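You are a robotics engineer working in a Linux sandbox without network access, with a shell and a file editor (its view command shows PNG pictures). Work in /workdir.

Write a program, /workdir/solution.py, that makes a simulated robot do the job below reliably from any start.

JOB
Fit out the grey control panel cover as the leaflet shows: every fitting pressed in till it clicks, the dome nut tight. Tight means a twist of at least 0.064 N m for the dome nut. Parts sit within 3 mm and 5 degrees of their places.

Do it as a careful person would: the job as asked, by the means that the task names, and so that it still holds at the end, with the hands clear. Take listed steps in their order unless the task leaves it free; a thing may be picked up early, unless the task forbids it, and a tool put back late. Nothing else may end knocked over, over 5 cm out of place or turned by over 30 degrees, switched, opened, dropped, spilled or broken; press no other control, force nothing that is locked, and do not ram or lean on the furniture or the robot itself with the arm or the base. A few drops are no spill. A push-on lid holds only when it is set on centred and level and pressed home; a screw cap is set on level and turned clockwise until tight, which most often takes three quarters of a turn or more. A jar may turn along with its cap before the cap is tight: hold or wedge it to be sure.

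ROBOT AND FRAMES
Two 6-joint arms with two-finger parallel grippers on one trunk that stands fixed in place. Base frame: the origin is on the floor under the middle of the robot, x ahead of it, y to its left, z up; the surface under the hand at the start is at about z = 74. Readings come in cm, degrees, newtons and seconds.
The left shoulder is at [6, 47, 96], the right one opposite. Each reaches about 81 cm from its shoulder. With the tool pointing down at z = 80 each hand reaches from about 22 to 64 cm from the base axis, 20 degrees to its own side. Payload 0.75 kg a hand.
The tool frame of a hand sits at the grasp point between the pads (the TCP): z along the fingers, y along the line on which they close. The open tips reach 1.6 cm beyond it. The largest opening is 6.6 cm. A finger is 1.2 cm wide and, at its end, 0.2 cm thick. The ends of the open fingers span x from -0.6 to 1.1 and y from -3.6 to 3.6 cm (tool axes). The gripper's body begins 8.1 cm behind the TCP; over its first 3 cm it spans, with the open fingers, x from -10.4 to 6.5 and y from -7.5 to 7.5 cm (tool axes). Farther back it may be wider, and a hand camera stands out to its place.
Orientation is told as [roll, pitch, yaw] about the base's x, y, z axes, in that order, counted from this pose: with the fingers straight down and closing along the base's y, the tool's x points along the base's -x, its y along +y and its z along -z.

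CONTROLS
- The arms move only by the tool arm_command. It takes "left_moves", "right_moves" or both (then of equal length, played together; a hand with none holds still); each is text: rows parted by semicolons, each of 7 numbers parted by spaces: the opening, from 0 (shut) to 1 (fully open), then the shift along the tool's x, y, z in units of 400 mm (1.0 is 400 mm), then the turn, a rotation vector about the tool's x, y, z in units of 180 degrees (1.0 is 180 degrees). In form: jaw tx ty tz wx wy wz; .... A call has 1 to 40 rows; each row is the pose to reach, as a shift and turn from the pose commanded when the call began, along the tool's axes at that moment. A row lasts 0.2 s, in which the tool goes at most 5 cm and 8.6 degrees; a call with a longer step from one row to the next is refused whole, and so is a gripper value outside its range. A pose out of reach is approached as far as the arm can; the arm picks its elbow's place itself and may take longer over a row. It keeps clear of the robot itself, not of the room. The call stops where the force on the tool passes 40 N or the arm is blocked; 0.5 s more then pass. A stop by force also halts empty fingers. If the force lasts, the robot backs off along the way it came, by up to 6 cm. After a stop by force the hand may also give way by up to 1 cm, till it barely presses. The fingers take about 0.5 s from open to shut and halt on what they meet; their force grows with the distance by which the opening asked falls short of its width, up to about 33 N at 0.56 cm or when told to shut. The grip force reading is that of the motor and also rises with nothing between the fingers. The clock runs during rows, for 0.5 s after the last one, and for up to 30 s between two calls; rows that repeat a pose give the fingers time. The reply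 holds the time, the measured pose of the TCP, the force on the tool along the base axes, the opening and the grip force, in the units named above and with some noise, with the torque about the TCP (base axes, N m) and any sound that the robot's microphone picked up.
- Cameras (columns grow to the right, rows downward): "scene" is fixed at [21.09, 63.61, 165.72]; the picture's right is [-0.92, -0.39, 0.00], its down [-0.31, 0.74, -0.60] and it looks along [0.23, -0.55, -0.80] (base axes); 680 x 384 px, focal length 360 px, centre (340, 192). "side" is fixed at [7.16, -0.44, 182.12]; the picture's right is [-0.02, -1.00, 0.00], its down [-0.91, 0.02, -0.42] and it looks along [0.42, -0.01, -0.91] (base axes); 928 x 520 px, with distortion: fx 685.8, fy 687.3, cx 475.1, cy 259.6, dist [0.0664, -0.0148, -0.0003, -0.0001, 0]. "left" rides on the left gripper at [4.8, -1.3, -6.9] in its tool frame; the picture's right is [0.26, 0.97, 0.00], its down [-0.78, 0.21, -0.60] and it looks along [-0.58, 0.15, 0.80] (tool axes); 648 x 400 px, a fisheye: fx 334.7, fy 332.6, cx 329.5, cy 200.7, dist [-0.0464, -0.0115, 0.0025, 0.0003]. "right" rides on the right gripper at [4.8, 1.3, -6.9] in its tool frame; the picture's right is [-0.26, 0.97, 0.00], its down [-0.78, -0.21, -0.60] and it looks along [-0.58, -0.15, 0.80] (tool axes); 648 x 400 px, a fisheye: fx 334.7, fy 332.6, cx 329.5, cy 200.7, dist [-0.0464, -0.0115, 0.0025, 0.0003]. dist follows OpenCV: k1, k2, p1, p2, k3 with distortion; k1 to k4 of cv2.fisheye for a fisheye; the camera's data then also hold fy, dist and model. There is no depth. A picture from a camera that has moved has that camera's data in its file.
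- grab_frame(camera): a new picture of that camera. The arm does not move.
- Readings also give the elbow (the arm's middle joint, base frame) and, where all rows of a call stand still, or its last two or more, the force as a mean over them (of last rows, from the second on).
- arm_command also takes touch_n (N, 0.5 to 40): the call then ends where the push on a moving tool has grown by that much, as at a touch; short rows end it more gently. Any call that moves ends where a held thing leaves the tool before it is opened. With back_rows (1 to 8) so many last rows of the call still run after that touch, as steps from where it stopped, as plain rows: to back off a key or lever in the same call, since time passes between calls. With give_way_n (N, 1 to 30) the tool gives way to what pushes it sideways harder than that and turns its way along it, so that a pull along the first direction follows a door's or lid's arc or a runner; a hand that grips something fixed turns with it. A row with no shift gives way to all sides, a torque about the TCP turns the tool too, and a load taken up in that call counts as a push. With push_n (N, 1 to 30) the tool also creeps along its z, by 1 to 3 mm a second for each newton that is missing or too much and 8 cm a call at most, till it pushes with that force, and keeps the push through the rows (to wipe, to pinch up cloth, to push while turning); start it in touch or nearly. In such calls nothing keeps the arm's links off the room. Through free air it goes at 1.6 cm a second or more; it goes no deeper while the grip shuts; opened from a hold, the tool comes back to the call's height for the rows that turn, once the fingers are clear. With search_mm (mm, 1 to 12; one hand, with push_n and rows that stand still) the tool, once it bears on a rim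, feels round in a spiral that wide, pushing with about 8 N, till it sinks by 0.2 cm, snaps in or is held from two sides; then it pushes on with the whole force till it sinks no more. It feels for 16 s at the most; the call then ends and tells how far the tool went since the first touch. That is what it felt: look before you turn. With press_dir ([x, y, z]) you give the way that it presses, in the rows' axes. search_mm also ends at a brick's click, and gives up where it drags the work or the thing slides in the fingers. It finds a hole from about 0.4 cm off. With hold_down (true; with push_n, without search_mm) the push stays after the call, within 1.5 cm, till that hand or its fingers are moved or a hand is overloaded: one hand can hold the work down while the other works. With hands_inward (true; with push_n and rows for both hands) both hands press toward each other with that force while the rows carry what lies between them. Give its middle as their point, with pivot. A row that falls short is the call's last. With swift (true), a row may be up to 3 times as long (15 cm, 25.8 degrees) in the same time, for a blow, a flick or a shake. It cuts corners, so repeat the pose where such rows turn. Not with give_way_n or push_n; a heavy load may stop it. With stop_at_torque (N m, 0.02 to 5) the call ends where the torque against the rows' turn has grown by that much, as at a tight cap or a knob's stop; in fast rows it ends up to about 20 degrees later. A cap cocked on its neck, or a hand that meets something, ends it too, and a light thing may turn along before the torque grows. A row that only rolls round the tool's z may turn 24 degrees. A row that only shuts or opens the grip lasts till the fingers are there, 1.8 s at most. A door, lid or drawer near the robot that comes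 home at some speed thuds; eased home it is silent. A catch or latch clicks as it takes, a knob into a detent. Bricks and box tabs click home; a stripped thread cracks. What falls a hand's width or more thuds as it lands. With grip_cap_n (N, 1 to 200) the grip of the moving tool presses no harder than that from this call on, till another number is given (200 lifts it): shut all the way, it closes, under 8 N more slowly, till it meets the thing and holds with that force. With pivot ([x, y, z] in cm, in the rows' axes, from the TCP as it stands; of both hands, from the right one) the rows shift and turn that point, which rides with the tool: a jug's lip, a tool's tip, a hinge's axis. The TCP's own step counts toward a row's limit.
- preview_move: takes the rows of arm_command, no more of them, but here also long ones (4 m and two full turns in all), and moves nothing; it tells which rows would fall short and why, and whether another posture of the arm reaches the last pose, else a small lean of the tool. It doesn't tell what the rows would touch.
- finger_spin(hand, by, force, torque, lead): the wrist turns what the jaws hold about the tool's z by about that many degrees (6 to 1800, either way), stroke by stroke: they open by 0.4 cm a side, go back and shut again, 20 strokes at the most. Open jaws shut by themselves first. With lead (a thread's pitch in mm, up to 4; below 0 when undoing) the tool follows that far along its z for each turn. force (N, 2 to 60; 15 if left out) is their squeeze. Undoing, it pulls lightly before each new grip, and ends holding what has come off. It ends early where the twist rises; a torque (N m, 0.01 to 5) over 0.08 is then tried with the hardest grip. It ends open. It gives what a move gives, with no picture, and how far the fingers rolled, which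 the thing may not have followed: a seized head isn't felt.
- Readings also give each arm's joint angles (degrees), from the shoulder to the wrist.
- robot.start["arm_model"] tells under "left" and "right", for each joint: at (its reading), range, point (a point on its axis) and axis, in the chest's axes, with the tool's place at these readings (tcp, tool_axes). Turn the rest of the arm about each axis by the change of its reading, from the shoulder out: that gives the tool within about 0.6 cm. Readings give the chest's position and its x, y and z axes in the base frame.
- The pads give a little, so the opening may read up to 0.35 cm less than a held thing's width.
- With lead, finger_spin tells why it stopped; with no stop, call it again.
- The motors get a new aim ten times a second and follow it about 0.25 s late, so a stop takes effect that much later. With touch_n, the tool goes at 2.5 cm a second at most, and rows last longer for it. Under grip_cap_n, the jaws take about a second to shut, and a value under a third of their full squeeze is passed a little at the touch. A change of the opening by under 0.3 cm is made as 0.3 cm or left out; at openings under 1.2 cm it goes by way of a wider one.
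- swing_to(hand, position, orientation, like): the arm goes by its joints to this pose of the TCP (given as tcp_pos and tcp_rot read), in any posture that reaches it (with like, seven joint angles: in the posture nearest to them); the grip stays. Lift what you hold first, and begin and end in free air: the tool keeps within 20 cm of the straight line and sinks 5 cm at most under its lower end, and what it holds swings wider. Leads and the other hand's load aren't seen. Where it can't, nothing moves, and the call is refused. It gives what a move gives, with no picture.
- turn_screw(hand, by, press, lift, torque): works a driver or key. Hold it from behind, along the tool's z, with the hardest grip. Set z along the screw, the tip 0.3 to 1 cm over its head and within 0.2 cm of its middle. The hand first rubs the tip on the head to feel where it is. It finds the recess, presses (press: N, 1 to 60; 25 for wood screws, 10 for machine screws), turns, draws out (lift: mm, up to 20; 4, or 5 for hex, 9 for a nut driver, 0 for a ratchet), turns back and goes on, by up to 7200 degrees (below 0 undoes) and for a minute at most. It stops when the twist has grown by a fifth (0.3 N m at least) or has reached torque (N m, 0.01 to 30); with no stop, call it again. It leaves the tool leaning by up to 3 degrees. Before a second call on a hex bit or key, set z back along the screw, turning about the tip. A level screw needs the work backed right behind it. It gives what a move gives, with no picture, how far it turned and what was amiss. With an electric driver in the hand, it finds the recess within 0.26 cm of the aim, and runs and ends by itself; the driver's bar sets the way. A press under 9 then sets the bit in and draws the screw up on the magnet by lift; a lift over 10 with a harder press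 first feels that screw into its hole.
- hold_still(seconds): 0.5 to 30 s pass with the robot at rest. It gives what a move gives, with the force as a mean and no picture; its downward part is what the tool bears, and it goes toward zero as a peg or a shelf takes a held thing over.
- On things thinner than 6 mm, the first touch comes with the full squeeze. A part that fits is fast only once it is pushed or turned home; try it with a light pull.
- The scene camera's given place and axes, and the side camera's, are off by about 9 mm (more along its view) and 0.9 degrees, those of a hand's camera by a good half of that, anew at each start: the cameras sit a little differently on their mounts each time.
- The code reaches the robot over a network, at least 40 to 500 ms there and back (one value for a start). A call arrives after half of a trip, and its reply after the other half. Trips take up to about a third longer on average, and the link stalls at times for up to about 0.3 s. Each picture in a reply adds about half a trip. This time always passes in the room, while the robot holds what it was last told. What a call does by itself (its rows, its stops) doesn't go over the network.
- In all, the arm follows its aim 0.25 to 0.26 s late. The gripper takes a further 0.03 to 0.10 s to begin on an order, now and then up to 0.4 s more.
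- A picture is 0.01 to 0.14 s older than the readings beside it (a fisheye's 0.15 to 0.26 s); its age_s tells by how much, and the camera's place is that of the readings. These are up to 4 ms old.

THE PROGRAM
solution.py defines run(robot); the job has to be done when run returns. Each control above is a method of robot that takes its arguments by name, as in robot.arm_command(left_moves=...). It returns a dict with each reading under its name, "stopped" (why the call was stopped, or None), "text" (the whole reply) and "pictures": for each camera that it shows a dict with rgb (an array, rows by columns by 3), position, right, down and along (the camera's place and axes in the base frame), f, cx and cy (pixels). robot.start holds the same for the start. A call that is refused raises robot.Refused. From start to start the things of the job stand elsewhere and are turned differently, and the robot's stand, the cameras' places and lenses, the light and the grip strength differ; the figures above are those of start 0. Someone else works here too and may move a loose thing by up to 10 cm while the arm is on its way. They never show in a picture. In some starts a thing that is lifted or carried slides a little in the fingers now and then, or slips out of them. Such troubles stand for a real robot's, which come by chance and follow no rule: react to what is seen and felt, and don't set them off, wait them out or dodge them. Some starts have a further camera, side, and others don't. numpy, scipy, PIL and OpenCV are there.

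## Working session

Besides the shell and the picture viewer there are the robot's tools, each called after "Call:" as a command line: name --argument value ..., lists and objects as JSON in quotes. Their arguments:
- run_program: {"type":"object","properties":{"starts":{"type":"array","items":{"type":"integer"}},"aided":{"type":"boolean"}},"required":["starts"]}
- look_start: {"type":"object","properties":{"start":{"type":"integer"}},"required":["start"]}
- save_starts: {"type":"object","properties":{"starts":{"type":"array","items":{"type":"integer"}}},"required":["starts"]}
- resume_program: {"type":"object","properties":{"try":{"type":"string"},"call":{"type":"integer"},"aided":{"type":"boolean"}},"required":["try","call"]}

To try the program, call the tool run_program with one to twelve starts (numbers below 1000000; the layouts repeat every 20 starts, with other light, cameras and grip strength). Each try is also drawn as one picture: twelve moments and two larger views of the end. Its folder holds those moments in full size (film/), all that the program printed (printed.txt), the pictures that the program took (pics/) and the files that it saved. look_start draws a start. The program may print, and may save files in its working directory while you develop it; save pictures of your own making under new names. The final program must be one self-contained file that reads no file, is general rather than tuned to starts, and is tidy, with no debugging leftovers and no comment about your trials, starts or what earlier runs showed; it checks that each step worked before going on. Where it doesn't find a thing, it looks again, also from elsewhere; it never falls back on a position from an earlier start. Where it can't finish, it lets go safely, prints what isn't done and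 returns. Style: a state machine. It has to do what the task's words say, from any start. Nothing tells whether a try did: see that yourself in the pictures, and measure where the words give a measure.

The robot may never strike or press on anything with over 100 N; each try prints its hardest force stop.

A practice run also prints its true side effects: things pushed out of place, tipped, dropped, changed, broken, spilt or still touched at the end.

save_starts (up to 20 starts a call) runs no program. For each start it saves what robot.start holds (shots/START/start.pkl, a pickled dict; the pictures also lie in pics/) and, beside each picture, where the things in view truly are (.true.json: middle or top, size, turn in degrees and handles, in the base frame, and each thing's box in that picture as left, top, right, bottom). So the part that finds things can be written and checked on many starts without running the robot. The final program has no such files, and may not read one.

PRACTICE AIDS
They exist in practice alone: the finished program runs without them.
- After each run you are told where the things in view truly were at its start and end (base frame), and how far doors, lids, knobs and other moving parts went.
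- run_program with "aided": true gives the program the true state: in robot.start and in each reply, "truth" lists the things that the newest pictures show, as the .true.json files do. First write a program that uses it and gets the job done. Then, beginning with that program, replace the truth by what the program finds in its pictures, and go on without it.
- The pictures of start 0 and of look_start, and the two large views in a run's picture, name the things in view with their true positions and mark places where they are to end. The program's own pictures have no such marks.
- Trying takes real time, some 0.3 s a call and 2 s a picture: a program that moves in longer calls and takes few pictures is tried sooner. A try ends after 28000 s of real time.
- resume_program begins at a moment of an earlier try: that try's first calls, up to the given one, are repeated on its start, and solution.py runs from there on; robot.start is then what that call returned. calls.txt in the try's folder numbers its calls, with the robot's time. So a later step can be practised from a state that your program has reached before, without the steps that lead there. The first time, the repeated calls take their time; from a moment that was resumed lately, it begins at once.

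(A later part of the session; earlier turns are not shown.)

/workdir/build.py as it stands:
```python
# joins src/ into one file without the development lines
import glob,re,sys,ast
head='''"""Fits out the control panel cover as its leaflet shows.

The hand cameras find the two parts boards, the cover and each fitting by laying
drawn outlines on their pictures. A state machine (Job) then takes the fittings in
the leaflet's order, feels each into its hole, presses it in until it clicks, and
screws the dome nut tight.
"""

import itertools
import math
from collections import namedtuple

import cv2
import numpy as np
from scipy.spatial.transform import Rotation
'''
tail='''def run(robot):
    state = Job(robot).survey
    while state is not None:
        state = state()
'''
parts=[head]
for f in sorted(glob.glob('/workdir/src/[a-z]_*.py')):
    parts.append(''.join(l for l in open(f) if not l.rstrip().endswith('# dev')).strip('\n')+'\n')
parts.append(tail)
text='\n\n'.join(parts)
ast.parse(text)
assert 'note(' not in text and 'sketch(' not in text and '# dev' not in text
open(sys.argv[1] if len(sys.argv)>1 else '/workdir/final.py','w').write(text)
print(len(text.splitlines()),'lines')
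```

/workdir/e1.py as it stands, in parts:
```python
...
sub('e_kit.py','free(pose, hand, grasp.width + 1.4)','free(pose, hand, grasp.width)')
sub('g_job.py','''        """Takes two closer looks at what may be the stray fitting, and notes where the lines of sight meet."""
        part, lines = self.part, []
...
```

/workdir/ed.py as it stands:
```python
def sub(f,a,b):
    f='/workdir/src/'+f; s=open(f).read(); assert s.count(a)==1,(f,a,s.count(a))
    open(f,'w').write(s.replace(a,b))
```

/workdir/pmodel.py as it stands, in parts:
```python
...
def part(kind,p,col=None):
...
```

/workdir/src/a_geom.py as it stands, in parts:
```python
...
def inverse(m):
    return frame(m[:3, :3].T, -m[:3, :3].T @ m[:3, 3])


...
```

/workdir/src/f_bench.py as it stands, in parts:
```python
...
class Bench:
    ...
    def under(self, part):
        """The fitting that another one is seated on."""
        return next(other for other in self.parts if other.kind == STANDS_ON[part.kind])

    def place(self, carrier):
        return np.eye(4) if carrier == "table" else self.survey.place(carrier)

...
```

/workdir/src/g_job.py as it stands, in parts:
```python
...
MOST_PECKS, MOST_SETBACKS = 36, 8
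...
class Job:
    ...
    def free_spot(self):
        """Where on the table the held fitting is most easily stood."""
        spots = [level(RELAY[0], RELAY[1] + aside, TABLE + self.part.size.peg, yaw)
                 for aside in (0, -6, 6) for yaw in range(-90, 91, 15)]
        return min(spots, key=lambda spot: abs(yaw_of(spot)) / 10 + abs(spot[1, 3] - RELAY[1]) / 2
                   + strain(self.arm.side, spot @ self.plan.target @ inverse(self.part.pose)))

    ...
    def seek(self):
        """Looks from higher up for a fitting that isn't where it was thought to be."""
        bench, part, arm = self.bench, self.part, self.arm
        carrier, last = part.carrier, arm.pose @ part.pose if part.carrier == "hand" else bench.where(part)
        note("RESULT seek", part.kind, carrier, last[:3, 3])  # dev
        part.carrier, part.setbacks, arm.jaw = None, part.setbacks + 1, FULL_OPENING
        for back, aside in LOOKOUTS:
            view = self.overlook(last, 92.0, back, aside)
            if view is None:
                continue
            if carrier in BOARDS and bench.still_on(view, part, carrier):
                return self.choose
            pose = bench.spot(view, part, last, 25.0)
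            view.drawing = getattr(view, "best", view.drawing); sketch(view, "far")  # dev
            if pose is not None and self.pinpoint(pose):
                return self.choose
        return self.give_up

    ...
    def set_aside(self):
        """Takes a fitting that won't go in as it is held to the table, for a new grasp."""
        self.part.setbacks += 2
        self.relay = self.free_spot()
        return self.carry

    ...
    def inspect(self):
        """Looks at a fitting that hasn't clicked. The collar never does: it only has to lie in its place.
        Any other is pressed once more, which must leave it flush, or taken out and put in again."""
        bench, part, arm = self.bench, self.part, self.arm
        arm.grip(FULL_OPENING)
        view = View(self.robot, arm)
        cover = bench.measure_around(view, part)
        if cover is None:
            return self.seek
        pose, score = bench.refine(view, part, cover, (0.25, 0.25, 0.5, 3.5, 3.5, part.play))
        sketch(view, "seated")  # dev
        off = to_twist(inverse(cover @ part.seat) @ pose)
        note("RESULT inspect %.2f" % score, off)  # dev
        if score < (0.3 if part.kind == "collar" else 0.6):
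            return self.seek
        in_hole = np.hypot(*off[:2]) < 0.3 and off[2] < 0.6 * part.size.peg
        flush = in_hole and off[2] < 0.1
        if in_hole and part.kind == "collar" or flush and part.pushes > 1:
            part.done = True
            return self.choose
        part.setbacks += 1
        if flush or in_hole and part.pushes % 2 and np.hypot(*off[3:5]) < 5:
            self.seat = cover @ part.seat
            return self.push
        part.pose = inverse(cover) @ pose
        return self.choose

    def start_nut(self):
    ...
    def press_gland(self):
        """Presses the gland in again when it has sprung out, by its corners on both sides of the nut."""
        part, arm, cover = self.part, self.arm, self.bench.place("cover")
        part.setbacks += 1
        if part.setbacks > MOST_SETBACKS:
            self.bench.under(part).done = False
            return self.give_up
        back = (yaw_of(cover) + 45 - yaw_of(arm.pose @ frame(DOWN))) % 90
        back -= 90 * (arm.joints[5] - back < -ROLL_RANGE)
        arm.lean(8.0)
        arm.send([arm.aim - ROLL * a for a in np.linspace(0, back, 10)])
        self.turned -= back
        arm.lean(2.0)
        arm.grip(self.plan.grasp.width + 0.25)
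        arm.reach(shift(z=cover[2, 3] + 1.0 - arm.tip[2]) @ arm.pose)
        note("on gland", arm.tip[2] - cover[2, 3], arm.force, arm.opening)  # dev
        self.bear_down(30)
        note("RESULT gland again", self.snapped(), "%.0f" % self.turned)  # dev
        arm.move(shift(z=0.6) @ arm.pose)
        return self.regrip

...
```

```bash
cd /workdir && python3 - <<'EOF'
from ed import sub
sub('g_job.py','''        part, arm, cover = self.part, self.arm, self.bench.place("cover")
        part.setbacks += 1
        if part.setbacks > MOST_SETBACKS:
            self.bench.under(part).done = False
            return self.give_up
''','''        arm, cover, gland = self.arm, self.bench.place("cover"), self.bench.under(self.part)
        print("The gland has sprung out; pressing it in again.")
        gland.pushes += 1
        if gland.pushes > 2 * MOST_SETBACKS:
            gland.done = False
            return self.give_up
''')
sub('g_job.py','''        note("RESULT seek", part.kind, carrier, last[:3, 3])  # dev
''','''        note("RESULT seek", part.kind, carrier, last[:3, 3])  # dev
        print(f"The {part.kind} " + ("is no longer in the hand" if carrier == "hand" else "isn't where it was") + "; looking for it.")
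''')
sub('g_job.py','''        self.part.setbacks += 2
        self.relay = self.free_spot()
''','''        print(f"The {self.part.kind} won't go in as it is held; taking it afresh.")
        self.part.setbacks += 2
        self.relay = self.free_spot()
''')
sub('g_job.py','''        part.pose = inverse(cover) @ pose
        return self.choose
''','''        print(f"The {part.kind} sits askew; taking it out again.")
        part.pose = inverse(cover) @ pose
        return self.choose
''')
sub('g_job.py','''        print(f"The {part.kind} " + ("is no longer in the hand" if carrier == "hand" else "isn't where it was") + "; looking for it.")
''','''        print(f"The {part.kind} isn't {'in the hand' if carrier == 'hand' else 'where it was'}; looking for it.")
''')
EOF
grep -n "def under" -A6 src/f_bench.py; grep -n "pushes" src/*.py; python3 build.py solution.py && cp solution.py bak/final_044.py && cp -r src bak/src_044 && awk 'length>125' solution.py | wc -l; python3 -m pyflakes solution.py 2>&1 | head
```

```text
54:    def under(self, part):
55-        """The fitting that another one is seated on."""
56-        return next(other for other in self.parts if other.kind == STANDS_ON[part.kind])
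57-
58-    def place(self, carrier):
59-        return np.eye(4) if carrier == "table" else self.survey.place(carrier)
60-
src/d_arms.py:129:        and then pushes straight down with a force (N)."""
src/d_arms.py:164:        """Bears straight down with a force (N) on what the hand touches, and pushes no other way."""
src/e_kit.py:38:        self.setbacks = self.pushes = 0
src/g_job.py:441:        part.carrier, part.pose, part.pushes = "cover", part.seat, 0
src/g_job.py:463:        part.done, part.pushes = self.snapped(), part.pushes + 1
src/g_job.py:484:        if in_hole and part.kind == "collar" or flush and part.pushes > 1:
src/g_job.py:488:        if flush or in_hole and part.pushes % 2 and np.hypot(*off[3:5]) < 5:
src/g_job.py:596:        gland.pushes += 1
src/g_job.py:597:        if gland.pushes > 2 * MOST_SETBACKS:
1928 lines
1
python3.13: No module named pyflakes
```

Call:
run_program --starts '[220,221,222,223,232,233,234,235,236,237,238,239]'

```text
start 220: the program ran to its end; ended at 1292 s after 739 calls; force stops 5, the hardest at 40 N; side effects: none; picture: runs/044_start220/film.png
truly, at the start (base frame, cm): stop collar middle [51.7, -39.4, 76.2], turned -89.0 degrees; display bezel middle [58.4, 46.4, 76.2], turned -90.0 degrees; vent grille middle [58.4, 35.9, 76.2], turned -90.0 degrees; vent grille middle [59.4, -27.0, 76.2], turned -89.0 degrees; lamp lens middle [52.3, -25.6, 76.4], turned -89.0 degrees; lamp lens middle [51.3, 34.5, 76.4], turned -90.0 degrees; lamp lens middle [51.4, 40.0, 76.4], turned -90.0 degrees; push key middle [46.0, 35.5, 76.2], turned -90.0 degrees; push key middle [47.1, -26.8, 76.2], turned -89.0 degrees; rubber grommet middle [51.4, 47.0, 76.2], turned -90.0 degrees; rubber grommet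 middle [52.5, -31.6, 76.2], turned -89.0 degrees; cable gland middle [45.7, 42.0, 76.5], turned -90.0 degrees; push rivet middle [41.0, 35.0, 76.0], turned -90.0 degrees; push rivet middle [40.9, 40.0, 76.0], turned -90.0 degrees; push rivet middle [42.0, -26.4, 76.0], turned -89.0 degrees; push rivet middle [42.2, -31.4, 76.0], turned -89.0 degrees
truly, at the end (base frame, cm): stop collar middle [48.1, -4.0, 79.2], turned -85.0 degrees; display bezel middle [58.7, 5.0, 79.2], turned -90.0 degrees; vent grille middle [58.7, 14.5, 79.2], turned -90.0 degrees; vent grille middle [58.7, -4.5, 79.2], turned -90.0 degrees; lamp lens middle [52.7, 9.5, 79.4], turned -31.0 degrees; lamp lens middle [52.7, 5.0, 79.4], turned -120.0 degrees; lamp lens middle [52.7, 0.5, 79.4], turned -140.0 degrees; push key middle [47.1, 7.7, 79.2], turned -90.0 degrees; push key middle [47.1, 2.5, 79.3], turned -90.0 degrees; rubber grommet middle [53.3, 18.5, 79.3], turned -121.0 degrees; rubber grommet middle [53.3, -8.5, 79.3], turned -72.0 degrees; cable gland middle [48.1, 14.0, 79.6], turned -91.0 degrees; push rivet middle [61.1, 19.8, 79.1], turned -100.0 degrees; push rivet middle [45.5, 19.8, 79.1], turned -110.0 degrees; push rivet middle [61.1, -9.8, 79.1], turned -61.0 degrees; push rivet middle [45.5, -9.8, 79.1], turned -71.0 degrees
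The gland has sprung out; pressing it in again.
The gland has sprung out; pressing it in again.
The gland has sprung out; pressing it in again.
The gland has sprung out; pressing it in again.
The gland has sprung out; pressing it in again.
The gland has sprung out; pressing it in again.
All fittings are in and the dome nut is tight.

start 221: the program ran to its end; ended at 1053 s after 556 calls; force stops 0; side effects: none; picture: runs/044_start221/film.png
truly, at the start (base frame, cm): stop collar middle [47.5, -37.2, 76.2], turned -98.0 degrees; display bezel middle [50.0, 46.8, 76.2], turned -79.0 degrees; vent grille middle [52.0, 36.5, 76.2], turned -79.0 degrees; vent grille middle [57.2, -26.3, 76.2], turned -98.0 degrees; lamp lens middle [50.5, -23.8, 76.4], turned -98.0 degrees; lamp lens middle [45.5, 33.6, 76.4], turned -79.0 degrees; lamp lens middle [44.4, 39.0, 76.4], turned -79.0 degrees; push key middle [40.1, 33.6, 76.2], turned -79.0 degrees; push key middle [45.1, -24.0, 76.2], turned -98.0 degrees; rubber grommet middle [43.0, 45.9, 76.2], turned -79.0 degrees; rubber grommet middle [49.6, -29.7, 76.2], turned -98.0 degrees; cable gland middle [38.4, 39.9, 76.5], turned -79.0 degrees; push rivet middle [35.3, 32.1, 76.0], turned -79.0 degrees; push rivet middle [34.1, 36.9, 76.0], turned -79.0 degrees; push rivet middle [40.2, -22.8, 76.0], turned -98.0 degrees; push rivet middle [39.5, -27.7, 76.0], turned -98.0 degrees
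truly, at the end (base frame, cm): stop collar middle [48.1, -4.0, 79.2], turned -85.0 degrees; display bezel middle [58.7, 5.0, 79.2], turned -90.0 degrees; vent grille middle [58.7, 14.5, 79.2], turned -90.0 degrees; vent grille middle [58.7, -4.5, 79.2], turned -90.0 degrees; lamp lens middle [52.7, 9.5, 79.4], turned -50.0 degrees; lamp lens middle [52.7, 5.0, 79.4], turned -100.0 degrees; lamp lens middle [52.7, 0.5, 79.4], turned -89.0 degrees; push key middle [47.1, 7.6, 79.2], turned -90.0 degrees; push key middle [47.1, 2.4, 79.2], turned -90.0 degrees; rubber grommet middle [53.3, 18.5, 79.3], turned -108.0 degrees; rubber grommet middle [53.3, -8.5, 79.3], turned -73.0 degrees; cable gland middle [48.1, 14.0, 79.5], turned -90.0 degrees; push rivet middle [61.1, 19.8, 79.1], turned -79.0 degrees; push rivet middle [45.5, 19.8, 79.1], turned -89.0 degrees; push rivet middle [61.1, -9.8, 79.1], turned -79.0 degrees; push rivet middle [45.5, -9.8, 79.1], turned -97.0 degrees
The gland has sprung out; pressing it in again.
All fittings are in and the dome nut is tight.

start 222: the program ran to its end; ended at 1196 s after 542 calls; force stops 1, the hardest at 40 N; side effects: none; picture: runs/044_start222/film.png
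truly, at the start (base frame, cm): stop collar middle [54.1, -33.5, 76.2], turned -91.0 degrees; display bezel middle [55.1, 43.2, 76.2], turned -88.0 degrees; vent grille middle [55.5, 32.7, 76.2], turned -88.0 degrees; vent grille middle [62.2, -21.4, 76.2], turned -91.0 degrees; lamp lens middle [55.3, -19.8, 76.4], turned -91.0 degrees; lamp lens middle [48.5, 31.0, 76.4], turned -88.0 degrees; lamp lens middle [48.3, 36.5, 76.4], turned -88.0 degrees; push key middle [43.2, 31.8, 76.2], turned -88.0 degrees; push key middle [49.9, -20.8, 76.2], turned -91.0 degrees; rubber grommet middle [48.0, 43.5, 76.2], turned -88.0 degrees; rubber grommet middle [55.2, -25.8, 76.2], turned -91.0 degrees; cable gland middle [42.5, 38.3, 76.5], turned -88.0 degrees; push rivet middle [38.2, 31.1, 76.0], turned -88.0 degrees; push rivet middle [37.8, 36.1, 76.0], turned -88.0 degrees; push rivet middle [45.0, -20.2, 76.0], turned -91.0 degrees; push rivet middle [44.9, -25.2, 76.0], turned -91.0 degrees
truly, at the end (base frame, cm): stop collar middle [48.2, -4.0, 79.2], turned -79.0 degrees; display bezel middle [58.8, 5.0, 79.2], turned -90.0 degrees; vent grille middle [58.8, 14.5, 79.2], turned -90.0 degrees; vent grille middle [58.8, -4.5, 79.2], turned -90.0 degrees; lamp lens middle [52.8, 9.5, 79.4], turned -51.0 degrees; lamp lens middle [52.8, 5.0, 79.4], turned -110.0 degrees; lamp lens middle [52.8, 0.5, 79.4], turned -109.0 degrees; push key middle [47.2, 7.6, 79.2], turned -90.0 degrees; push key middle [47.2, 2.4, 79.2], turned -90.0 degrees; rubber grommet middle [53.4, 18.5, 79.3], turned -108.0 degrees; rubber grommet middle [53.4, -8.5, 79.3], turned -73.0 degrees; cable gland middle [48.2, 14.0, 79.6], turned -90.0 degrees; push rivet middle [61.2, 19.8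, 79.1], turned -90.0 degrees; push rivet middle [45.6, 19.8, 79.1], turned -99.0 degrees; push rivet middle [61.2, -9.8, 79.1], turned -78.0 degrees; push rivet middle [45.6, -9.8, 79.1], turned -79.0 degrees
The red lamp isn't where it was; looking for it.
The gland has sprung out; pressing it in again.
All fittings are in and the dome nut is tight.

start 223: the program ran to its end; ended at 1007 s after 572 calls; force stops 0; side effects: none; picture: runs/044_start223/film.png
truly, at the start (base frame, cm): stop collar middle [55.8, -36.5, 76.2], turned -83.0 degrees; display bezel middle [59.7, 42.8, 76.2], turned -92.0 degrees; vent grille middle [59.3, 32.3, 76.2], turned -92.0 degrees; vent grille middle [62.3, -23.4, 76.2], turned -83.0 degrees; lamp lens middle [55.2, -22.8, 76.4], turned -83.0 degrees; lamp lens middle [52.3, 31.0, 76.4], turned -92.0 degrees; lamp lens middle [52.5, 36.5, 76.4], turned -92.0 degrees; push key middle [47.0, 32.2, 76.2], turned -92.0 degrees; push key middle [50.1, -24.4, 76.2], turned -83.0 degrees; rubber grommet middle [52.7, 43.5, 76.2], turned -92.0 degrees; rubber grommet middle [55.9, -28.7, 76.2], turned -83.0 degrees; cable gland middle [46.8, 38.7, 76.5], turned -92.0 degrees; push rivet middle [42.0, 31.9, 76.0], turned -92.0 degrees; push rivet middle [42.0, 36.9, 76.0], turned -92.0 degrees; push rivet middle [45.0, -24.5, 76.0], turned -83.0 degrees; push rivet middle [45.6, -29.4, 76.0], turned -83.0 degrees
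truly, at the end (base frame, cm): stop collar middle [48.2, -4.0, 79.2], turned -86.0 degrees; display bezel middle [58.8, 5.0, 79.2], turned -90.0 degrees; vent grille middle [58.8, 14.5, 79.2], turned -89.0 degrees; vent grille middle [58.8, -4.5, 79.2], turned -90.0 degrees; lamp lens middle [52.8, 9.5, 79.4], turned -30.0 degrees; lamp lens middle [52.8, 5.0, 79.4], turned -111.0 degrees; lamp lens middle [52.8, 0.5, 79.4], turned -129.0 degrees; push key middle [47.2, 7.6, 79.2], turned -89.0 degrees; push key middle [47.2, 2.4, 79.3], turned -90.0 degrees; rubber grommet middle [53.4, 18.5, 79.3], turned -129.0 degrees; rubber grommet middle [53.4, -8.5, 79.3], turned -62.0 degrees; cable gland middle [48.2, 14.0, 79.6], turned -90.0 degrees; push rivet middle [61.2, 19.8, 79.1], turned -100.0 degrees; push rivet middle [45.6, 19.8, 79.1], turned -109.0 degrees; push rivet middle [61.2, -9.8, 79.1], turned -59.0 degrees; push rivet middle [45.6, -9.8, 79.1], turned -60.0 degrees
The gland has sprung out; pressing it in again.
All fittings are in and the dome nut is tight.

start 232: the program ran to its end; ended at 1104 s after 563 calls; force stops 0; side effects: none; picture: runs/044_start232/film.png
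truly, at the start (base frame, cm): stop collar middle [39.9, -36.9, 76.2], turned -107.0 degrees; display bezel middle [64.9, 43.4, 76.2], turned -89.0 degrees; vent grille middle [65.1, 32.9, 76.2], turned -89.0 degrees; vent grille middle [51.2, -27.7, 76.2], turned -107.0 degrees; lamp lens middle [45.0, -24.1, 76.4], turned -107.0 degrees; lamp lens middle [58.1, 31.3, 76.4], turned -89.0 degrees; lamp lens middle [58.0, 36.8, 76.4], turned -89.0 degrees; push key middle [52.8, 32.2, 76.2], turned -89.0 degrees; push key middle [39.6, -23.5, 76.2], turned -107.0 degrees; rubber grommet middle [57.9, 43.8, 76.2], turned -89.0 degrees; rubber grommet middle [43.2, -29.9, 76.2], turned -107.0 degrees; cable gland middle [52.3, 38.7, 76.5], turned -89.0 degrees; push rivet middle [47.8, 31.6, 76.0], turned -89.0 degrees; push rivet middle [47.5, 36.6, 76.0], turned -89.0 degrees; push rivet middle [35.0, -21.5, 76.0], turned -107.0 degrees; push rivet middle [33.5, -26.3, 76.0], turned -107.0 degrees
truly, at the end (base frame, cm): stop collar middle [48.2, -4.0, 79.2], turned -88.0 degrees; display bezel middle [58.8, 5.0, 79.2], turned -90.0 degrees; vent grille middle [58.8, 14.5, 79.2], turned -89.0 degrees; vent grille middle [58.8, -4.5, 79.2], turned -90.0 degrees; lamp lens middle [52.8, 9.5, 79.4], turned -58.0 degrees; lamp lens middle [52.8, 5.0, 79.4], turned -109.0 degrees; lamp lens middle [52.8, 0.5, 79.4], turned -121.0 degrees; push key middle [47.2, 7.6, 79.2], turned -90.0 degrees; push key middle [47.2, 2.4, 79.2], turned -90.0 degrees; rubber grommet middle [53.4, 18.5, 79.3], turned -111.0 degrees; rubber grommet middle [53.4, -8.5, 79.3], turned -85.0 degrees; cable gland middle [48.2, 14.0, 79.5], turned -88.0 degrees; push rivet middle [61.2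, 19.8, 79.1], turned -90.0 degrees; push rivet middle [45.6, 19.8, 79.1], turned -109.0 degrees; push rivet middle [61.2, -9.8, 79.1], turned -130.0 degrees; push rivet middle [45.6, -9.8, 79.1], turned -99.0 degrees
The gland has sprung out; pressing it in again.
All fittings are in and the dome nut is tight.

start 233: the program ran to its end; ended at 1166 s after 594 calls; force stops 0; side effects: none; picture: runs/044_start233/film.png
truly, at the start (base frame, cm): stop collar middle [55.1, -37.4, 76.2], turned -86.0 degrees; display bezel middle [47.8, 48.3, 76.2], turned -58.0 degrees; vent grille middle [53.3, 39.4, 76.2], turned -58.0 degrees; vent grille middle [62.2, -24.6, 76.2], turned -86.0 degrees; lamp lens middle [55.1, -23.6, 76.4], turned -86.0 degrees; lamp lens middle [48.1, 34.5, 76.4], turned -58.0 degrees; lamp lens middle [45.2, 39.1, 76.4], turned -58.0 degrees; push key middle [43.1, 32.5, 76.2], turned -58.0 degrees; push key middle [49.9, -25.0, 76.2], turned -86.0 degrees; rubber grommet middle [41.6, 45.1, 76.2], turned -58.0 degrees; rubber grommet middle [55.5, -29.6, 76.2], turned -86.0 degrees; cable gland middle [39.3, 37.8, 76.5], turned -58.0 degrees; push rivet middle [39.1, 29.5, 76.0], turned -58.0 degrees; push rivet middle [36.3, 33.6, 76.0], turned -58.0 degrees; push rivet middle [44.8, -24.9, 76.0], turned -86.0 degrees; push rivet middle [45.2, -29.9, 76.0], turned -86.0 degrees
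truly, at the end (base frame, cm): stop collar middle [48.0, -4.0, 79.2], turned -90.0 degrees; display bezel middle [58.6, 5.1, 79.2], turned -90.0 degrees; vent grille middle [58.6, 14.6, 79.2], turned -90.0 degrees; vent grille middle [58.6, -4.4, 79.2], turned -91.0 degrees; lamp lens middle [52.6, 9.5, 79.4], turned -30.0 degrees; lamp lens middle [52.6, 5.0, 79.4], turned -81.0 degrees; lamp lens middle [52.6, 0.5, 79.4], turned -110.0 degrees; push key middle [47.0, 7.6, 79.2], turned -90.0 degrees; push key middle [47.0, 2.4, 79.3], turned -90.0 degrees; rubber grommet middle [53.2, 18.5, 79.3], turned -98.0 degrees; rubber grommet middle [53.2, -8.5, 79.3], turned -74.0 degrees; cable gland middle [48.0, 14.0, 79.6], turned -90.0 degrees; push rivet middle [61.0, 19.9, 79.1], turned -60.0 degrees; push rivet middle [45.4, 19.8, 79.1], turned -71.0 degrees; push rivet middle [61.0, -9.7, 79.1], turned -63.0 degrees; push rivet middle [45.4, -9.8, 79.1], turned -70.0 degrees
The bezel won't go in as it is held; taking it afresh.
All fittings are in and the dome nut is tight.

start 234: the program ran to its end; ended at 1111 s after 555 calls; force stops 0; side effects: none; picture: runs/044_start234/film.png
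truly, at the start (base frame, cm): stop collar middle [52.2, -37.0, 76.2], turned -86.0 degrees; display bezel middle [59.9, 47.2, 76.2], turned -96.0 degrees; vent grille middle [58.8, 36.8, 76.2], turned -96.0 degrees; vent grille middle [59.4, -24.3, 76.2], turned -86.0 degrees; lamp lens middle [52.3, -23.3, 76.4], turned -86.0 degrees; lamp lens middle [51.7, 35.9, 76.4], turned -96.0 degrees; lamp lens middle [52.3, 41.4, 76.4], turned -96.0 degrees; push key middle [46.6, 37.4, 76.2], turned -96.0 degrees; push key middle [47.0, -24.7, 76.2], turned -86.0 degrees; rubber grommet middle [53.0, 48.4, 76.2], turned -96.0 degrees; rubber grommet middle [52.7, -29.3, 76.2], turned -86.0 degrees; cable gland middle [46.8, 44.0, 76.5], turned -96.0 degrees; push rivet middle [41.5, 37.4, 76.0], turned -96.0 degrees; push rivet middle [41.8, 42.4, 76.0], turned -96.0 degrees; push rivet middle [42.0, -24.5, 76.0], turned -86.0 degrees; push rivet middle [42.4, -29.5, 76.0], turned -86.0 degrees
truly, at the end (base frame, cm): stop collar middle [48.2, -4.0, 79.2], turned -85.0 degrees; display bezel middle [58.8, 5.0, 79.2], turned -90.0 degrees; vent grille middle [58.8, 14.5, 79.2], turned -90.0 degrees; vent grille middle [58.8, -4.5, 79.2], turned -90.0 degrees; lamp lens middle [52.8, 9.5, 79.4], turned -31.0 degrees; lamp lens middle [52.8, 5.0, 79.4], turned -122.0 degrees; lamp lens middle [52.8, 0.5, 79.4], turned -120.0 degrees; push key middle [47.2, 7.6, 79.2], turned -90.0 degrees; push key middle [47.2, 2.3, 79.2], turned -90.0 degrees; rubber grommet middle [53.4, 18.5, 79.3], turned -143.0 degrees; rubber grommet middle [53.4, -8.5, 79.3], turned -73.0 degrees; cable gland middle [48.1, 14.0, 79.5], turned -90.0 degrees; push rivet middle [61.2, 19.8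, 79.1], turned -110.0 degrees; push rivet middle [45.6, 19.8, 79.1], turned -121.0 degrees; push rivet middle [61.2, -9.8, 79.1], turned -59.0 degrees; push rivet middle [45.6, -9.8, 79.1], turned -70.0 degrees
The gland has sprung out; pressing it in again.
The gland has sprung out; pressing it in again.
The gland has sprung out; pressing it in again.
All fittings are in and the dome nut is tight.

start 235: the program ran to its end; ended at 1103 s after 647 calls; force stops 0; side effects: none; picture: runs/044_start235/film.png
truly, at the start (base frame, cm): stop collar middle [44.9, -39.0, 76.2], turned -91.0 degrees; display bezel middle [69.6, 43.6, 76.2], turned -88.0 degrees; vent grille middle [70.0, 33.2, 76.2], turned -88.0 degrees; vent grille middle [53.1, -26.9, 76.2], turned -91.0 degrees; lamp lens middle [46.1, -25.3, 76.4], turned -91.0 degrees; lamp lens middle [63.0, 31.4, 76.4], turned -88.0 degrees; lamp lens middle [62.8, 36.9, 76.4], turned -88.0 degrees; push key middle [57.7, 32.2, 76.2], turned -88.0 degrees; push key middle [40.8, -26.2, 76.2], turned -91.0 degrees; rubber grommet middle [62.6, 43.9, 76.2], turned -88.0 degrees; rubber grommet middle [46.0, -31.3, 76.2], turned -91.0 degrees; cable gland middle [57.0, 38.7, 76.5], turned -88.0 degrees; push rivet middle [52.7, 31.5, 76.0], turned -88.0 degrees; push rivet middle [52.3, 36.5, 76.0], turned -88.0 degrees; push rivet middle [35.8, -25.7, 76.0], turned -91.0 degrees; push rivet middle [35.7, -30.7, 76.0], turned -91.0 degrees
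truly, at the end (base frame, cm): stop collar middle [48.2, -4.0, 79.2], turned -90.0 degrees; display bezel middle [58.8, 4.9, 79.2], turned -90.0 degrees; vent grille middle [58.8, 14.4, 79.2], turned -90.0 degrees; vent grille middle [58.8, -4.6, 79.2], turned -91.0 degrees; lamp lens middle [52.8, 9.5, 79.4], turned -40.0 degrees; lamp lens middle [52.8, 5.0, 79.4], turned -110.0 degrees; lamp lens middle [52.8, 0.5, 79.4], turned -131.0 degrees; push key middle [47.2, 7.6, 79.2], turned -90.0 degrees; push key middle [47.2, 2.3, 79.2], turned -90.0 degrees; rubber grommet middle [53.4, 18.4, 79.3], turned -112.0 degrees; rubber grommet middle [53.4, -8.6, 79.3], turned -73.0 degrees; cable gland middle [48.2, 14.0, 79.6], turned -92.0 degrees; push rivet middle [61.2, 19.7, 79.1], turned -99.0 degrees; push rivet middle [45.6, 19.8, 79.1], turned -110.0 degrees; push rivet middle [61.2, -9.9, 79.1], turned -70.0 degrees; push rivet middle [45.6, -9.8, 79.1], turned -80.0 degrees
The gland has sprung out; pressing it in again.
The gland has sprung out; pressing it in again.
The gland has sprung out; pressing it in again.
The gland has sprung out; pressing it in again.
The gland has sprung out; pressing it in again.
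The gland has sprung out; pressing it in again.
All fittings are in and the dome nut is tight.

start 236: the program ran to its end; ended at 1140 s after 620 calls; force stops 0; side effects: none; picture: runs/044_start236/film.png
truly, at the start (base frame, cm): stop collar middle [50.2, -35.6, 76.2], turned -92.0 degrees; display bezel middle [63.3, 46.4, 76.2], turned -100.0 degrees; vent grille middle [61.4, 36.0, 76.2], turned -100.0 degrees; vent grille middle [58.5, -23.7, 76.2], turned -92.0 degrees; lamp lens middle [51.6, -22.0, 76.4], turned -92.0 degrees; lamp lens middle [54.3, 35.8, 76.4], turned -100.0 degrees; lamp lens middle [55.2, 41.2, 76.4], turned -100.0 degrees; push key middle [49.2, 37.7, 76.2], turned -100.0 degrees; push key middle [46.2, -22.8, 76.2], turned -92.0 degrees; rubber grommet middle [56.5, 48.1, 76.2], turned -100.0 degrees; rubber grommet middle [51.4, -28.0, 76.2], turned -92.0 degrees; cable gland middle [50.0, 44.2, 76.5], turned -100.0 degrees; push rivet middle [44.2, 38.1, 76.0], turned -100.0 degrees; push rivet middle [44.9, 43.1, 76.0], turned -100.0 degrees; push rivet middle [41.3, -22.2, 76.0], turned -92.0 degrees; push rivet middle [41.1, -27.2, 76.0], turned -92.0 degrees
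truly, at the end (base frame, cm): stop collar middle [48.0, -3.9, 79.2], turned -86.0 degrees; display bezel middle [58.6, 5.1, 79.2], turned -90.0 degrees; vent grille middle [58.6, 14.6, 79.2], turned -90.0 degrees; vent grille middle [58.6, -4.4, 79.2], turned -90.0 degrees; lamp lens middle [52.6, 9.6, 79.4], turned -39.0 degrees; lamp lens middle [52.6, 5.1, 79.4], turned -130.0 degrees; lamp lens middle [52.6, 0.6, 79.4], turned -126.0 degrees; push key middle [47.0, 7.7, 79.2], turned -90.0 degrees; push key middle [47.0, 2.5, 79.3], turned -90.0 degrees; rubber grommet middle [53.2, 18.6, 79.3], turned -131.0 degrees; rubber grommet middle [53.2, -8.4, 79.3], turned -71.0 degrees; cable gland middle [48.0, 14.1, 79.5], turned -90.0 degrees; push rivet middle [61.0, 19.9, 79.1], turned -110.0 degrees; push rivet middle [45.4, 19.9, 79.1], turned -130.0 degrees; push rivet middle [61.0, -9.7, 79.1], turned -64.0 degrees; push rivet middle [45.4, -9.7, 79.1], turned -79.0 degrees
The gland has sprung out; pressing it in again.
The gland has sprung out; pressing it in again.
The gland has sprung out; pressing it in again.
All fittings are in and the dome nut is tight.

start 237: the program ran to its end; ended at 1094 s after 550 calls; force stops 0; side effects: none; picture: runs/044_start237/film.png
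truly, at the start (base frame, cm): stop collar middle [60.1, -37.4, 76.2], turned -89.0 degrees; display bezel middle [51.9, 45.9, 76.2], turned -103.0 degrees; vent grille middle [49.6, 35.7, 76.2], turned -103.0 degrees; vent grille middle [68.0, -25.1, 76.2], turned -89.0 degrees; lamp lens middle [60.9, -23.7, 76.4], turned -89.0 degrees; lamp lens middle [42.4, 35.7, 76.4], turned -103.0 degrees; lamp lens middle [43.6, 41.1, 76.4], turned -103.0 degrees; push key middle [37.5, 37.9, 76.2], turned -103.0 degrees; push key middle [55.7, -24.8, 76.2], turned -89.0 degrees; rubber grommet middle [45.2, 47.9, 76.2], turned -103.0 degrees; rubber grommet middle [61.0, -29.7, 76.2], turned -89.0 degrees; cable gland middle [38.5, 44.3, 76.5], turned -103.0 degrees; push rivet middle [32.5, 38.5, 76.0], turned -103.0 degrees; push rivet middle [33.4, 43.4, 76.0], turned -103.0 degrees; push rivet middle [50.7, -24.3, 76.0], turned -89.0 degrees; push rivet middle [50.7, -29.3, 76.0], turned -89.0 degrees
truly, at the end (base frame, cm): stop collar middle [48.2, -4.0, 79.2], turned -92.0 degrees; display bezel middle [58.8, 5.0, 79.2], turned -90.0 degrees; vent grille middle [58.8, 14.5, 79.2], turned -90.0 degrees; vent grille middle [58.8, -4.5, 79.2], turned -91.0 degrees; lamp lens middle [52.8, 9.5, 79.4], turned -31.0 degrees; lamp lens middle [52.8, 5.0, 79.4], turned -130.0 degrees; lamp lens middle [52.8, 0.5, 79.4], turned -162.0 degrees; push key middle [47.2, 7.6, 79.2], turned -89.0 degrees; push key middle [47.2, 2.4, 79.2], turned -90.0 degrees; rubber grommet middle [53.4, 18.5, 79.3], turned -131.0 degrees; rubber grommet middle [53.4, -8.5, 79.3], turned -73.0 degrees; cable gland middle [48.2, 14.0, 79.6], turned 180.0 degrees; push rivet middle [61.2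, 19.8, 79.1], turned -70.0 degrees; push rivet middle [45.6, 19.8, 79.1], turned -130.0 degrees; push rivet middle [61.2, -9.8, 79.1], turned -79.0 degrees; push rivet middle [45.6, -9.8, 79.1], turned -70.0 degrees
All fittings are in and the dome nut is tight.

start 238: the program ran to its end; ended at 1259 s after 606 calls; force stops 0; side effects: none; picture: runs/044_start238/film.png
truly, at the start (base frame, cm): stop collar middle [46.9, -38.9, 76.2], turned -64.0 degrees; display bezel middle [59.0, 44.5, 76.2], turned -103.0 degrees; vent grille middle [56.6, 34.3, 76.2], turned -103.0 degrees; vent grille middle [48.7, -24.4, 76.2], turned -64.0 degrees; lamp lens middle [41.7, -26.1, 76.4], turned -64.0 degrees; lamp lens middle [49.4, 34.5, 76.4], turned -103.0 degrees; lamp lens middle [50.7, 39.8, 76.4], turned -103.0 degrees; push key middle [44.5, 36.6, 76.2], turned -103.0 degrees; push key middle [37.4, -29.4, 76.2], turned -64.0 degrees; rubber grommet middle [52.3, 46.6, 76.2], turned -103.0 degrees; rubber grommet middle [44.4, -31.5, 76.2], turned -64.0 degrees; cable gland middle [45.6, 43.1, 76.5], turned -103.0 degrees; push rivet middle [39.5, 37.3, 76.0], turned -103.0 degrees; push rivet middle [40.5, 42.2, 76.0], turned -103.0 degrees; push rivet middle [32.7, -31.1, 76.0], turned -64.0 degrees; push rivet middle [34.9, -35.6, 76.0], turned -64.0 degrees
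truly, at the end (base frame, cm): stop collar middle [48.1, -3.9, 79.2], turned -86.0 degrees; display bezel middle [58.7, 5.1, 79.2], turned -90.0 degrees; vent grille middle [58.7, 14.6, 79.2], turned -89.0 degrees; vent grille middle [58.7, -4.4, 79.2], turned -90.0 degrees; lamp lens middle [52.7, 9.6, 79.4], turned -11.0 degrees; lamp lens middle [52.7, 5.1, 79.4], turned -123.0 degrees; lamp lens middle [52.7, 0.6, 79.4], turned -149.0 degrees; push key middle [47.1, 7.7, 79.2], turned -89.0 degrees; push key middle [47.1, 2.4, 79.2], turned -90.0 degrees; rubber grommet middle [53.3, 18.6, 79.3], turned -132.0 degrees; rubber grommet middle [53.3, -8.4, 79.3], turned -53.0 degrees; cable gland middle [48.1, 14.1, 79.5], turned -92.0 degrees; push rivet middle [61.1, 19.9, 79.1], turned -91.0 degrees; push rivet middle [45.5, 19.9, 79.1], turned -130.0 degrees; push rivet middle [61.1, -9.7, 79.1], turned -87.0 degrees; push rivet middle [45.5, -9.7, 79.1], turned -40.0 degrees
The grille isn't where it was; looking for it.
The gland has sprung out; pressing it in again.
All fittings are in and the dome nut is tight.

start 239: the program ran to its end; ended at 1181 s after 638 calls; force stops 0; side effects: none; picture: runs/044_start239/film.png
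truly, at the start (base frame, cm): stop collar middle [46.7, -39.6, 76.2], turned -93.0 degrees; display bezel middle [62.7, 43.1, 76.2], turned -113.0 degrees; vent grille middle [58.6, 33.4, 76.2], turned -113.0 degrees; vent grille middle [55.4, -27.9, 76.2], turned -93.0 degrees; lamp lens middle [48.5, -26.0, 76.4], turned -93.0 degrees; lamp lens middle [51.6, 34.7, 76.4], turned -113.0 degrees; lamp lens middle [53.7, 39.8, 76.4], turned -113.0 degrees; push key middle [47.1, 37.7, 76.2], turned -113.0 degrees; push key middle [43.1, -26.7, 76.2], turned -93.0 degrees; rubber grommet middle [56.4, 46.2, 76.2], turned -113.0 degrees; rubber grommet middle [48.1, -32.0, 76.2], turned -93.0 degrees; cable gland middle [49.2, 43.8, 76.5], turned -113.0 degrees; push rivet middle [42.3, 39.2, 76.0], turned -113.0 degrees; push rivet middle [44.0, 43.9, 76.0], turned -113.0 degrees; push rivet middle [38.1, -25.9, 76.0], turned -93.0 degrees; push rivet middle [37.9, -30.9, 76.0], turned -93.0 degrees
truly, at the end (base frame, cm): stop collar middle [48.2, -4.0, 79.2], turned -83.0 degrees; display bezel middle [58.8, 5.0, 79.2], turned -90.0 degrees; vent grille middle [58.8, 14.5, 79.2], turned -90.0 degrees; vent grille middle [58.8, -4.5, 79.2], turned -91.0 degrees; lamp lens middle [52.8, 9.5, 79.4], turned -41.0 degrees; lamp lens middle [52.8, 5.0, 79.4], turned -139.0 degrees; lamp lens middle [52.8, 0.5, 79.4], turned -160.0 degrees; push key middle [47.2, 7.6, 79.2], turned -90.0 degrees; push key middle [47.2, 2.4, 79.2], turned -90.0 degrees; rubber grommet middle [53.4, 18.5, 79.3], turned -143.0 degrees; rubber grommet middle [53.4, -8.5, 79.3], turned -71.0 degrees; cable gland middle [48.2, 14.0, 79.5], turned -179.0 degrees; push rivet middle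 [61.2, 19.8, 79.1], turned -131.0 degrees; push rivet middle [45.6, 19.8, 79.1], turned -140.0 degrees; push rivet middle [61.2, -9.8, 79.1], turned -63.0 degrees; push rivet middle [45.6, -9.8, 79.1], turned -79.0 degrees
The bezel won't go in as it is held; taking it afresh.
The bezel won't go in as it is held; taking it afresh.
The gland has sprung out; pressing it in again.
The gland has sprung out; pressing it in again.
All fittings are in and the dome nut is tight.
```

```bash
cd /workdir; ls runs/044_start220 runs/044_start220/film; ls runs/044_start220/pics | tail -4; cat src/e_kit.py | sed -n 1,125p
```

```text
runs/044_start220:
calls.txt
film
film.png
pics
printed.txt
solution.py

runs/044_start220/film:
00_0s.png
01_42s.png
02_82s.png
03_153s.png
04_222s.png
05_313s.png
06_437s.png
07_601s.png
08_786s.png
09_978s.png
10_1142s.png
11_1292s.png
508_left.json
508_left.png
514_left.json
514_left.png
# ---------------------------------------------------------------- fittings

# Half sizes where the fingers take a fitting (one for a round one), its height, the length of its peg,
# and how far from its middle two fingertips can press on it.
Size = namedtuple("Size", "half height peg rim")
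SIZES = {
    "rivet": Size((0.8,), 1.0, 1.3, 0.1), "grommet": Size((1.35,), 1.0, 0.9, 0.95),
    "collar": Size((2.2,), 0.9, 0.8, 1.55), "red lamp": Size((0.95,), 1.6, 1.2, 0.35),
    "yellow lamp": Size((0.95,), 1.6, 1.2, 0.35), "green lamp": Size((0.95,), 1.6, 1.2, 0.35),
    "stop button": Size((1.6,), 1.8, 1.3, 0.5), "key": Size((1.2, 1.6), 1.3, 1.35, 0.3),
    "gland": Size((1.3, 1.3), 1.9, 1.2, 0.55), "grille": Size((2.0, 2.8), 1.0, 1.0, 0.9),
    "bezel": Size((2.8, 4.5), 1.0, 1.0, 2.2), "window": Size((2.1, 3.75), 0.7, 1.35, 0.9),
    "nut": Size((1.25, 1.25), 1.8, 0.0, 0.0),
}
STANDS_ON = {"nut": "gland", "stop button": "collar", "window": "bezel"}
SEAT_HEIGHT = {"nut": 1.45, "stop button": 0.9, "window": 1.0}       # the nut's is at the start of its thread
TABLE, BOARD_TOP, COVER_TOP = 74.0, 76.2, 79.25
TRUNK_EDGE = (18.0, 81.0)                    # x and z of the upper edge of the robot's front
OPEN_HAND = hand_points(5.6)
RELAY = (34.5, 2.0)                          # a free spot on the table that both hands reach
RIGHTING = (31.0, 3.0)                       # one where a hand can also lean far over
NUT_PERIOD = 45                              # the fingers sit square on the nut every so many degrees


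class Fitting:
    def __init__(self, step, kind, board, pocket, hole):
        self.step, self.kind, self.size, self.looks = step, kind, SIZES[kind], LOOKS[kind]
        self.home = board, shift(*pocket)
        self.carrier, self.pose = self.home                  # what it is on, and where on that
        self.seat = shift(*hole, SEAT_HEIGHT.get(kind, 0.0))
        self.whole = (peg(kind, self.size.peg) if self.size.peg else []) + self.looks
        self.corners = np.vstack([patch.shapes[0] for patch in self.whole])
        self.core = np.array([0, 0, 0.6 * self.size.height])     # the middle of its head
        self.entry = self.size.peg or 0.4                    # how far above its seat it meets its counterpart
        self.round, self.small = len(self.size.half) == 1, max(self.size.half) < 2
        self.play = 0.01 if self.round else 4.0              # doubt about its turn when it is loose
        self.done = self.strayed = False
        self.setbacks = self.pushes = 0
        self.sightings = []                                  # where it was taken to be each time it had strayed

    def resting(self, rotation):
        """Its pose on a floor at height zero when it is turned so."""
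        return frame(rotation, (0, 0, -(self.corners @ rotation[2]).min()))

    def rests(self):
        """The ways in which it comes to rest: upright and, if it is small, on its side or on its head."""
        sides = {"key": [turn(1, 74), turn(1, 70) @ turn(2, 90)]}.get(self.kind, [turn(1, 92)])
        others = sides + [turn(1, 180)] if self.small else []
        return [self.resting(rotation) for rotation in [np.eye(3)] + others]

    def attitudes(self, yaw):
        """Rotations that cover the ways in which it may have landed. A large one stays near level and near a yaw."""
        spins = {"key": range(0, 180, 30), "gland": range(0, 90, 30)}.get(self.kind, [yaw])
        for tilt in range(0, 181, 30) if self.small else (0, 15, 30):
            count = max(6, round(12 * math.sin(math.radians(tilt)))) if tilt % 180 else 1
            for way, spin in itertools.product(np.arange(count) * 360 / count, spins):
                yield turn(2, way) @ turn(1, tilt) @ turn(2, spin - way)


def upright(pose):
    return tilt_of(pose) < 50


def lying(pose):
    return 50 <= tilt_of(pose) < 130


# The hand's heading and lean in the fitting's frame, where its tips are, how wide the thing is there, a cost.
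Grasp = namedtuple("Grasp", "heading lean tip width cost")
SQUARE = ((0, 1), (90, 0), (180, 1), (270, 0))           # headings square to a fitting, and the axis that they span


def grasps(part):
    """The ways to take an upright fitting. A round one may be turned at will."""
    half = part.size.half
    for lean in range(-35, 41, 5):
        height = 0.2 + 0.5 * abs(math.sin(math.radians(lean))) + (0.35 if part.kind == "stop button" else 0.0)
        if part.kind == "collar":
            for heading in range(0, 360, 10):
                yield Grasp(heading, lean, (0, 0, height), 2 * half[0], 0.0)
        elif part.round:
            yield Grasp(0, lean, (0, 0, height), 2 * half[0], 0.0)
        elif part.kind == "nut":
            for heading in np.arange(NUT_PERIOD / 2, 360, NUT_PERIOD) if lean == 0 else ():
                yield Grasp(heading, 0, turn(2, heading) @ (FINGERTIP[0], 0, 0.3), 2 * half[1], 0.0)
        elif part.kind == "bezel":
            for (heading, ahead), end in itertools.product(((0, 1), (180, -1)), (1, -1)):
                yield Grasp(heading, lean, (ahead * lean / 75, end * 3.835, height), 1.29, 0.0)
        elif part.kind == "window":
            for heading, along in itertools.product((90, 270), (0, 1.3, -1.3, 2.4, -2.4)):
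                yield Grasp(heading, lean, (0, along, height), 2 * half[0], along ** 2 / 3)
        else:
            for heading, across in SQUARE:
                yield Grasp(heading, lean, (0, 0, height), 2 * half[across], 0.3 * half[across])


def side_grasps(part):
    """The ways to take a fitting that has fallen over."""
    half, middle = (part.size.half * 2)[:2], np.array([0, 0, 1.0 if part.kind in STANDS_ON else 0.55])
    for (heading, across), lean in itertools.product(SQUARE, range(48, 313, 4)):
        for depth, cost in ((0.25, 0.0), (0.0, 4.0)):
            tip = middle - depth * (turn(2, heading) @ turn(1, -lean))[:, 2]
            yield Grasp(heading, lean, tip, 2 * half[across], cost)


def hand_on(pose, grasp):
    return pose @ leaning(grasp.heading, grasp.lean, grasp.tip)


def strain(side, pose):
    """How awkward a tool pose is for an arm; infinite beyond its reach."""
    q, reach = backward(side, pose), stretch(side, pose)
    from_trunk = (apply(pose, OPEN_HAND)[:, ::2] - TRUNK_EDGE).max(1).min()
    if reach > 59.6 or from_trunk < 0.4 or q[4] < 12 or abs(q[5]) > 163 or abs(q[3]) > 110:
        return math.inf
    outward, lever, _ = turn(2, -q[0]) @ pose[:3, 2] * HAND
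    lean = math.degrees(math.acos(-pose[2, 2]))
    return ((max(reach - 55, 0) / 2) ** 2 + (max(25 - q[4], 0) / 8) ** 2 + (lever / 5) ** 2 + (lean / 20) ** 2
            + (min(outward, 0) / 3) ** 2 + max(4 - from_trunk, 0) ** 2)


def turns(part, pose):
    """The turns about its own axis with which a fitting may be given a pose."""
    if lying(pose):
        period = {"gland": 90, "key": 180}.get(part.kind, 360)
```

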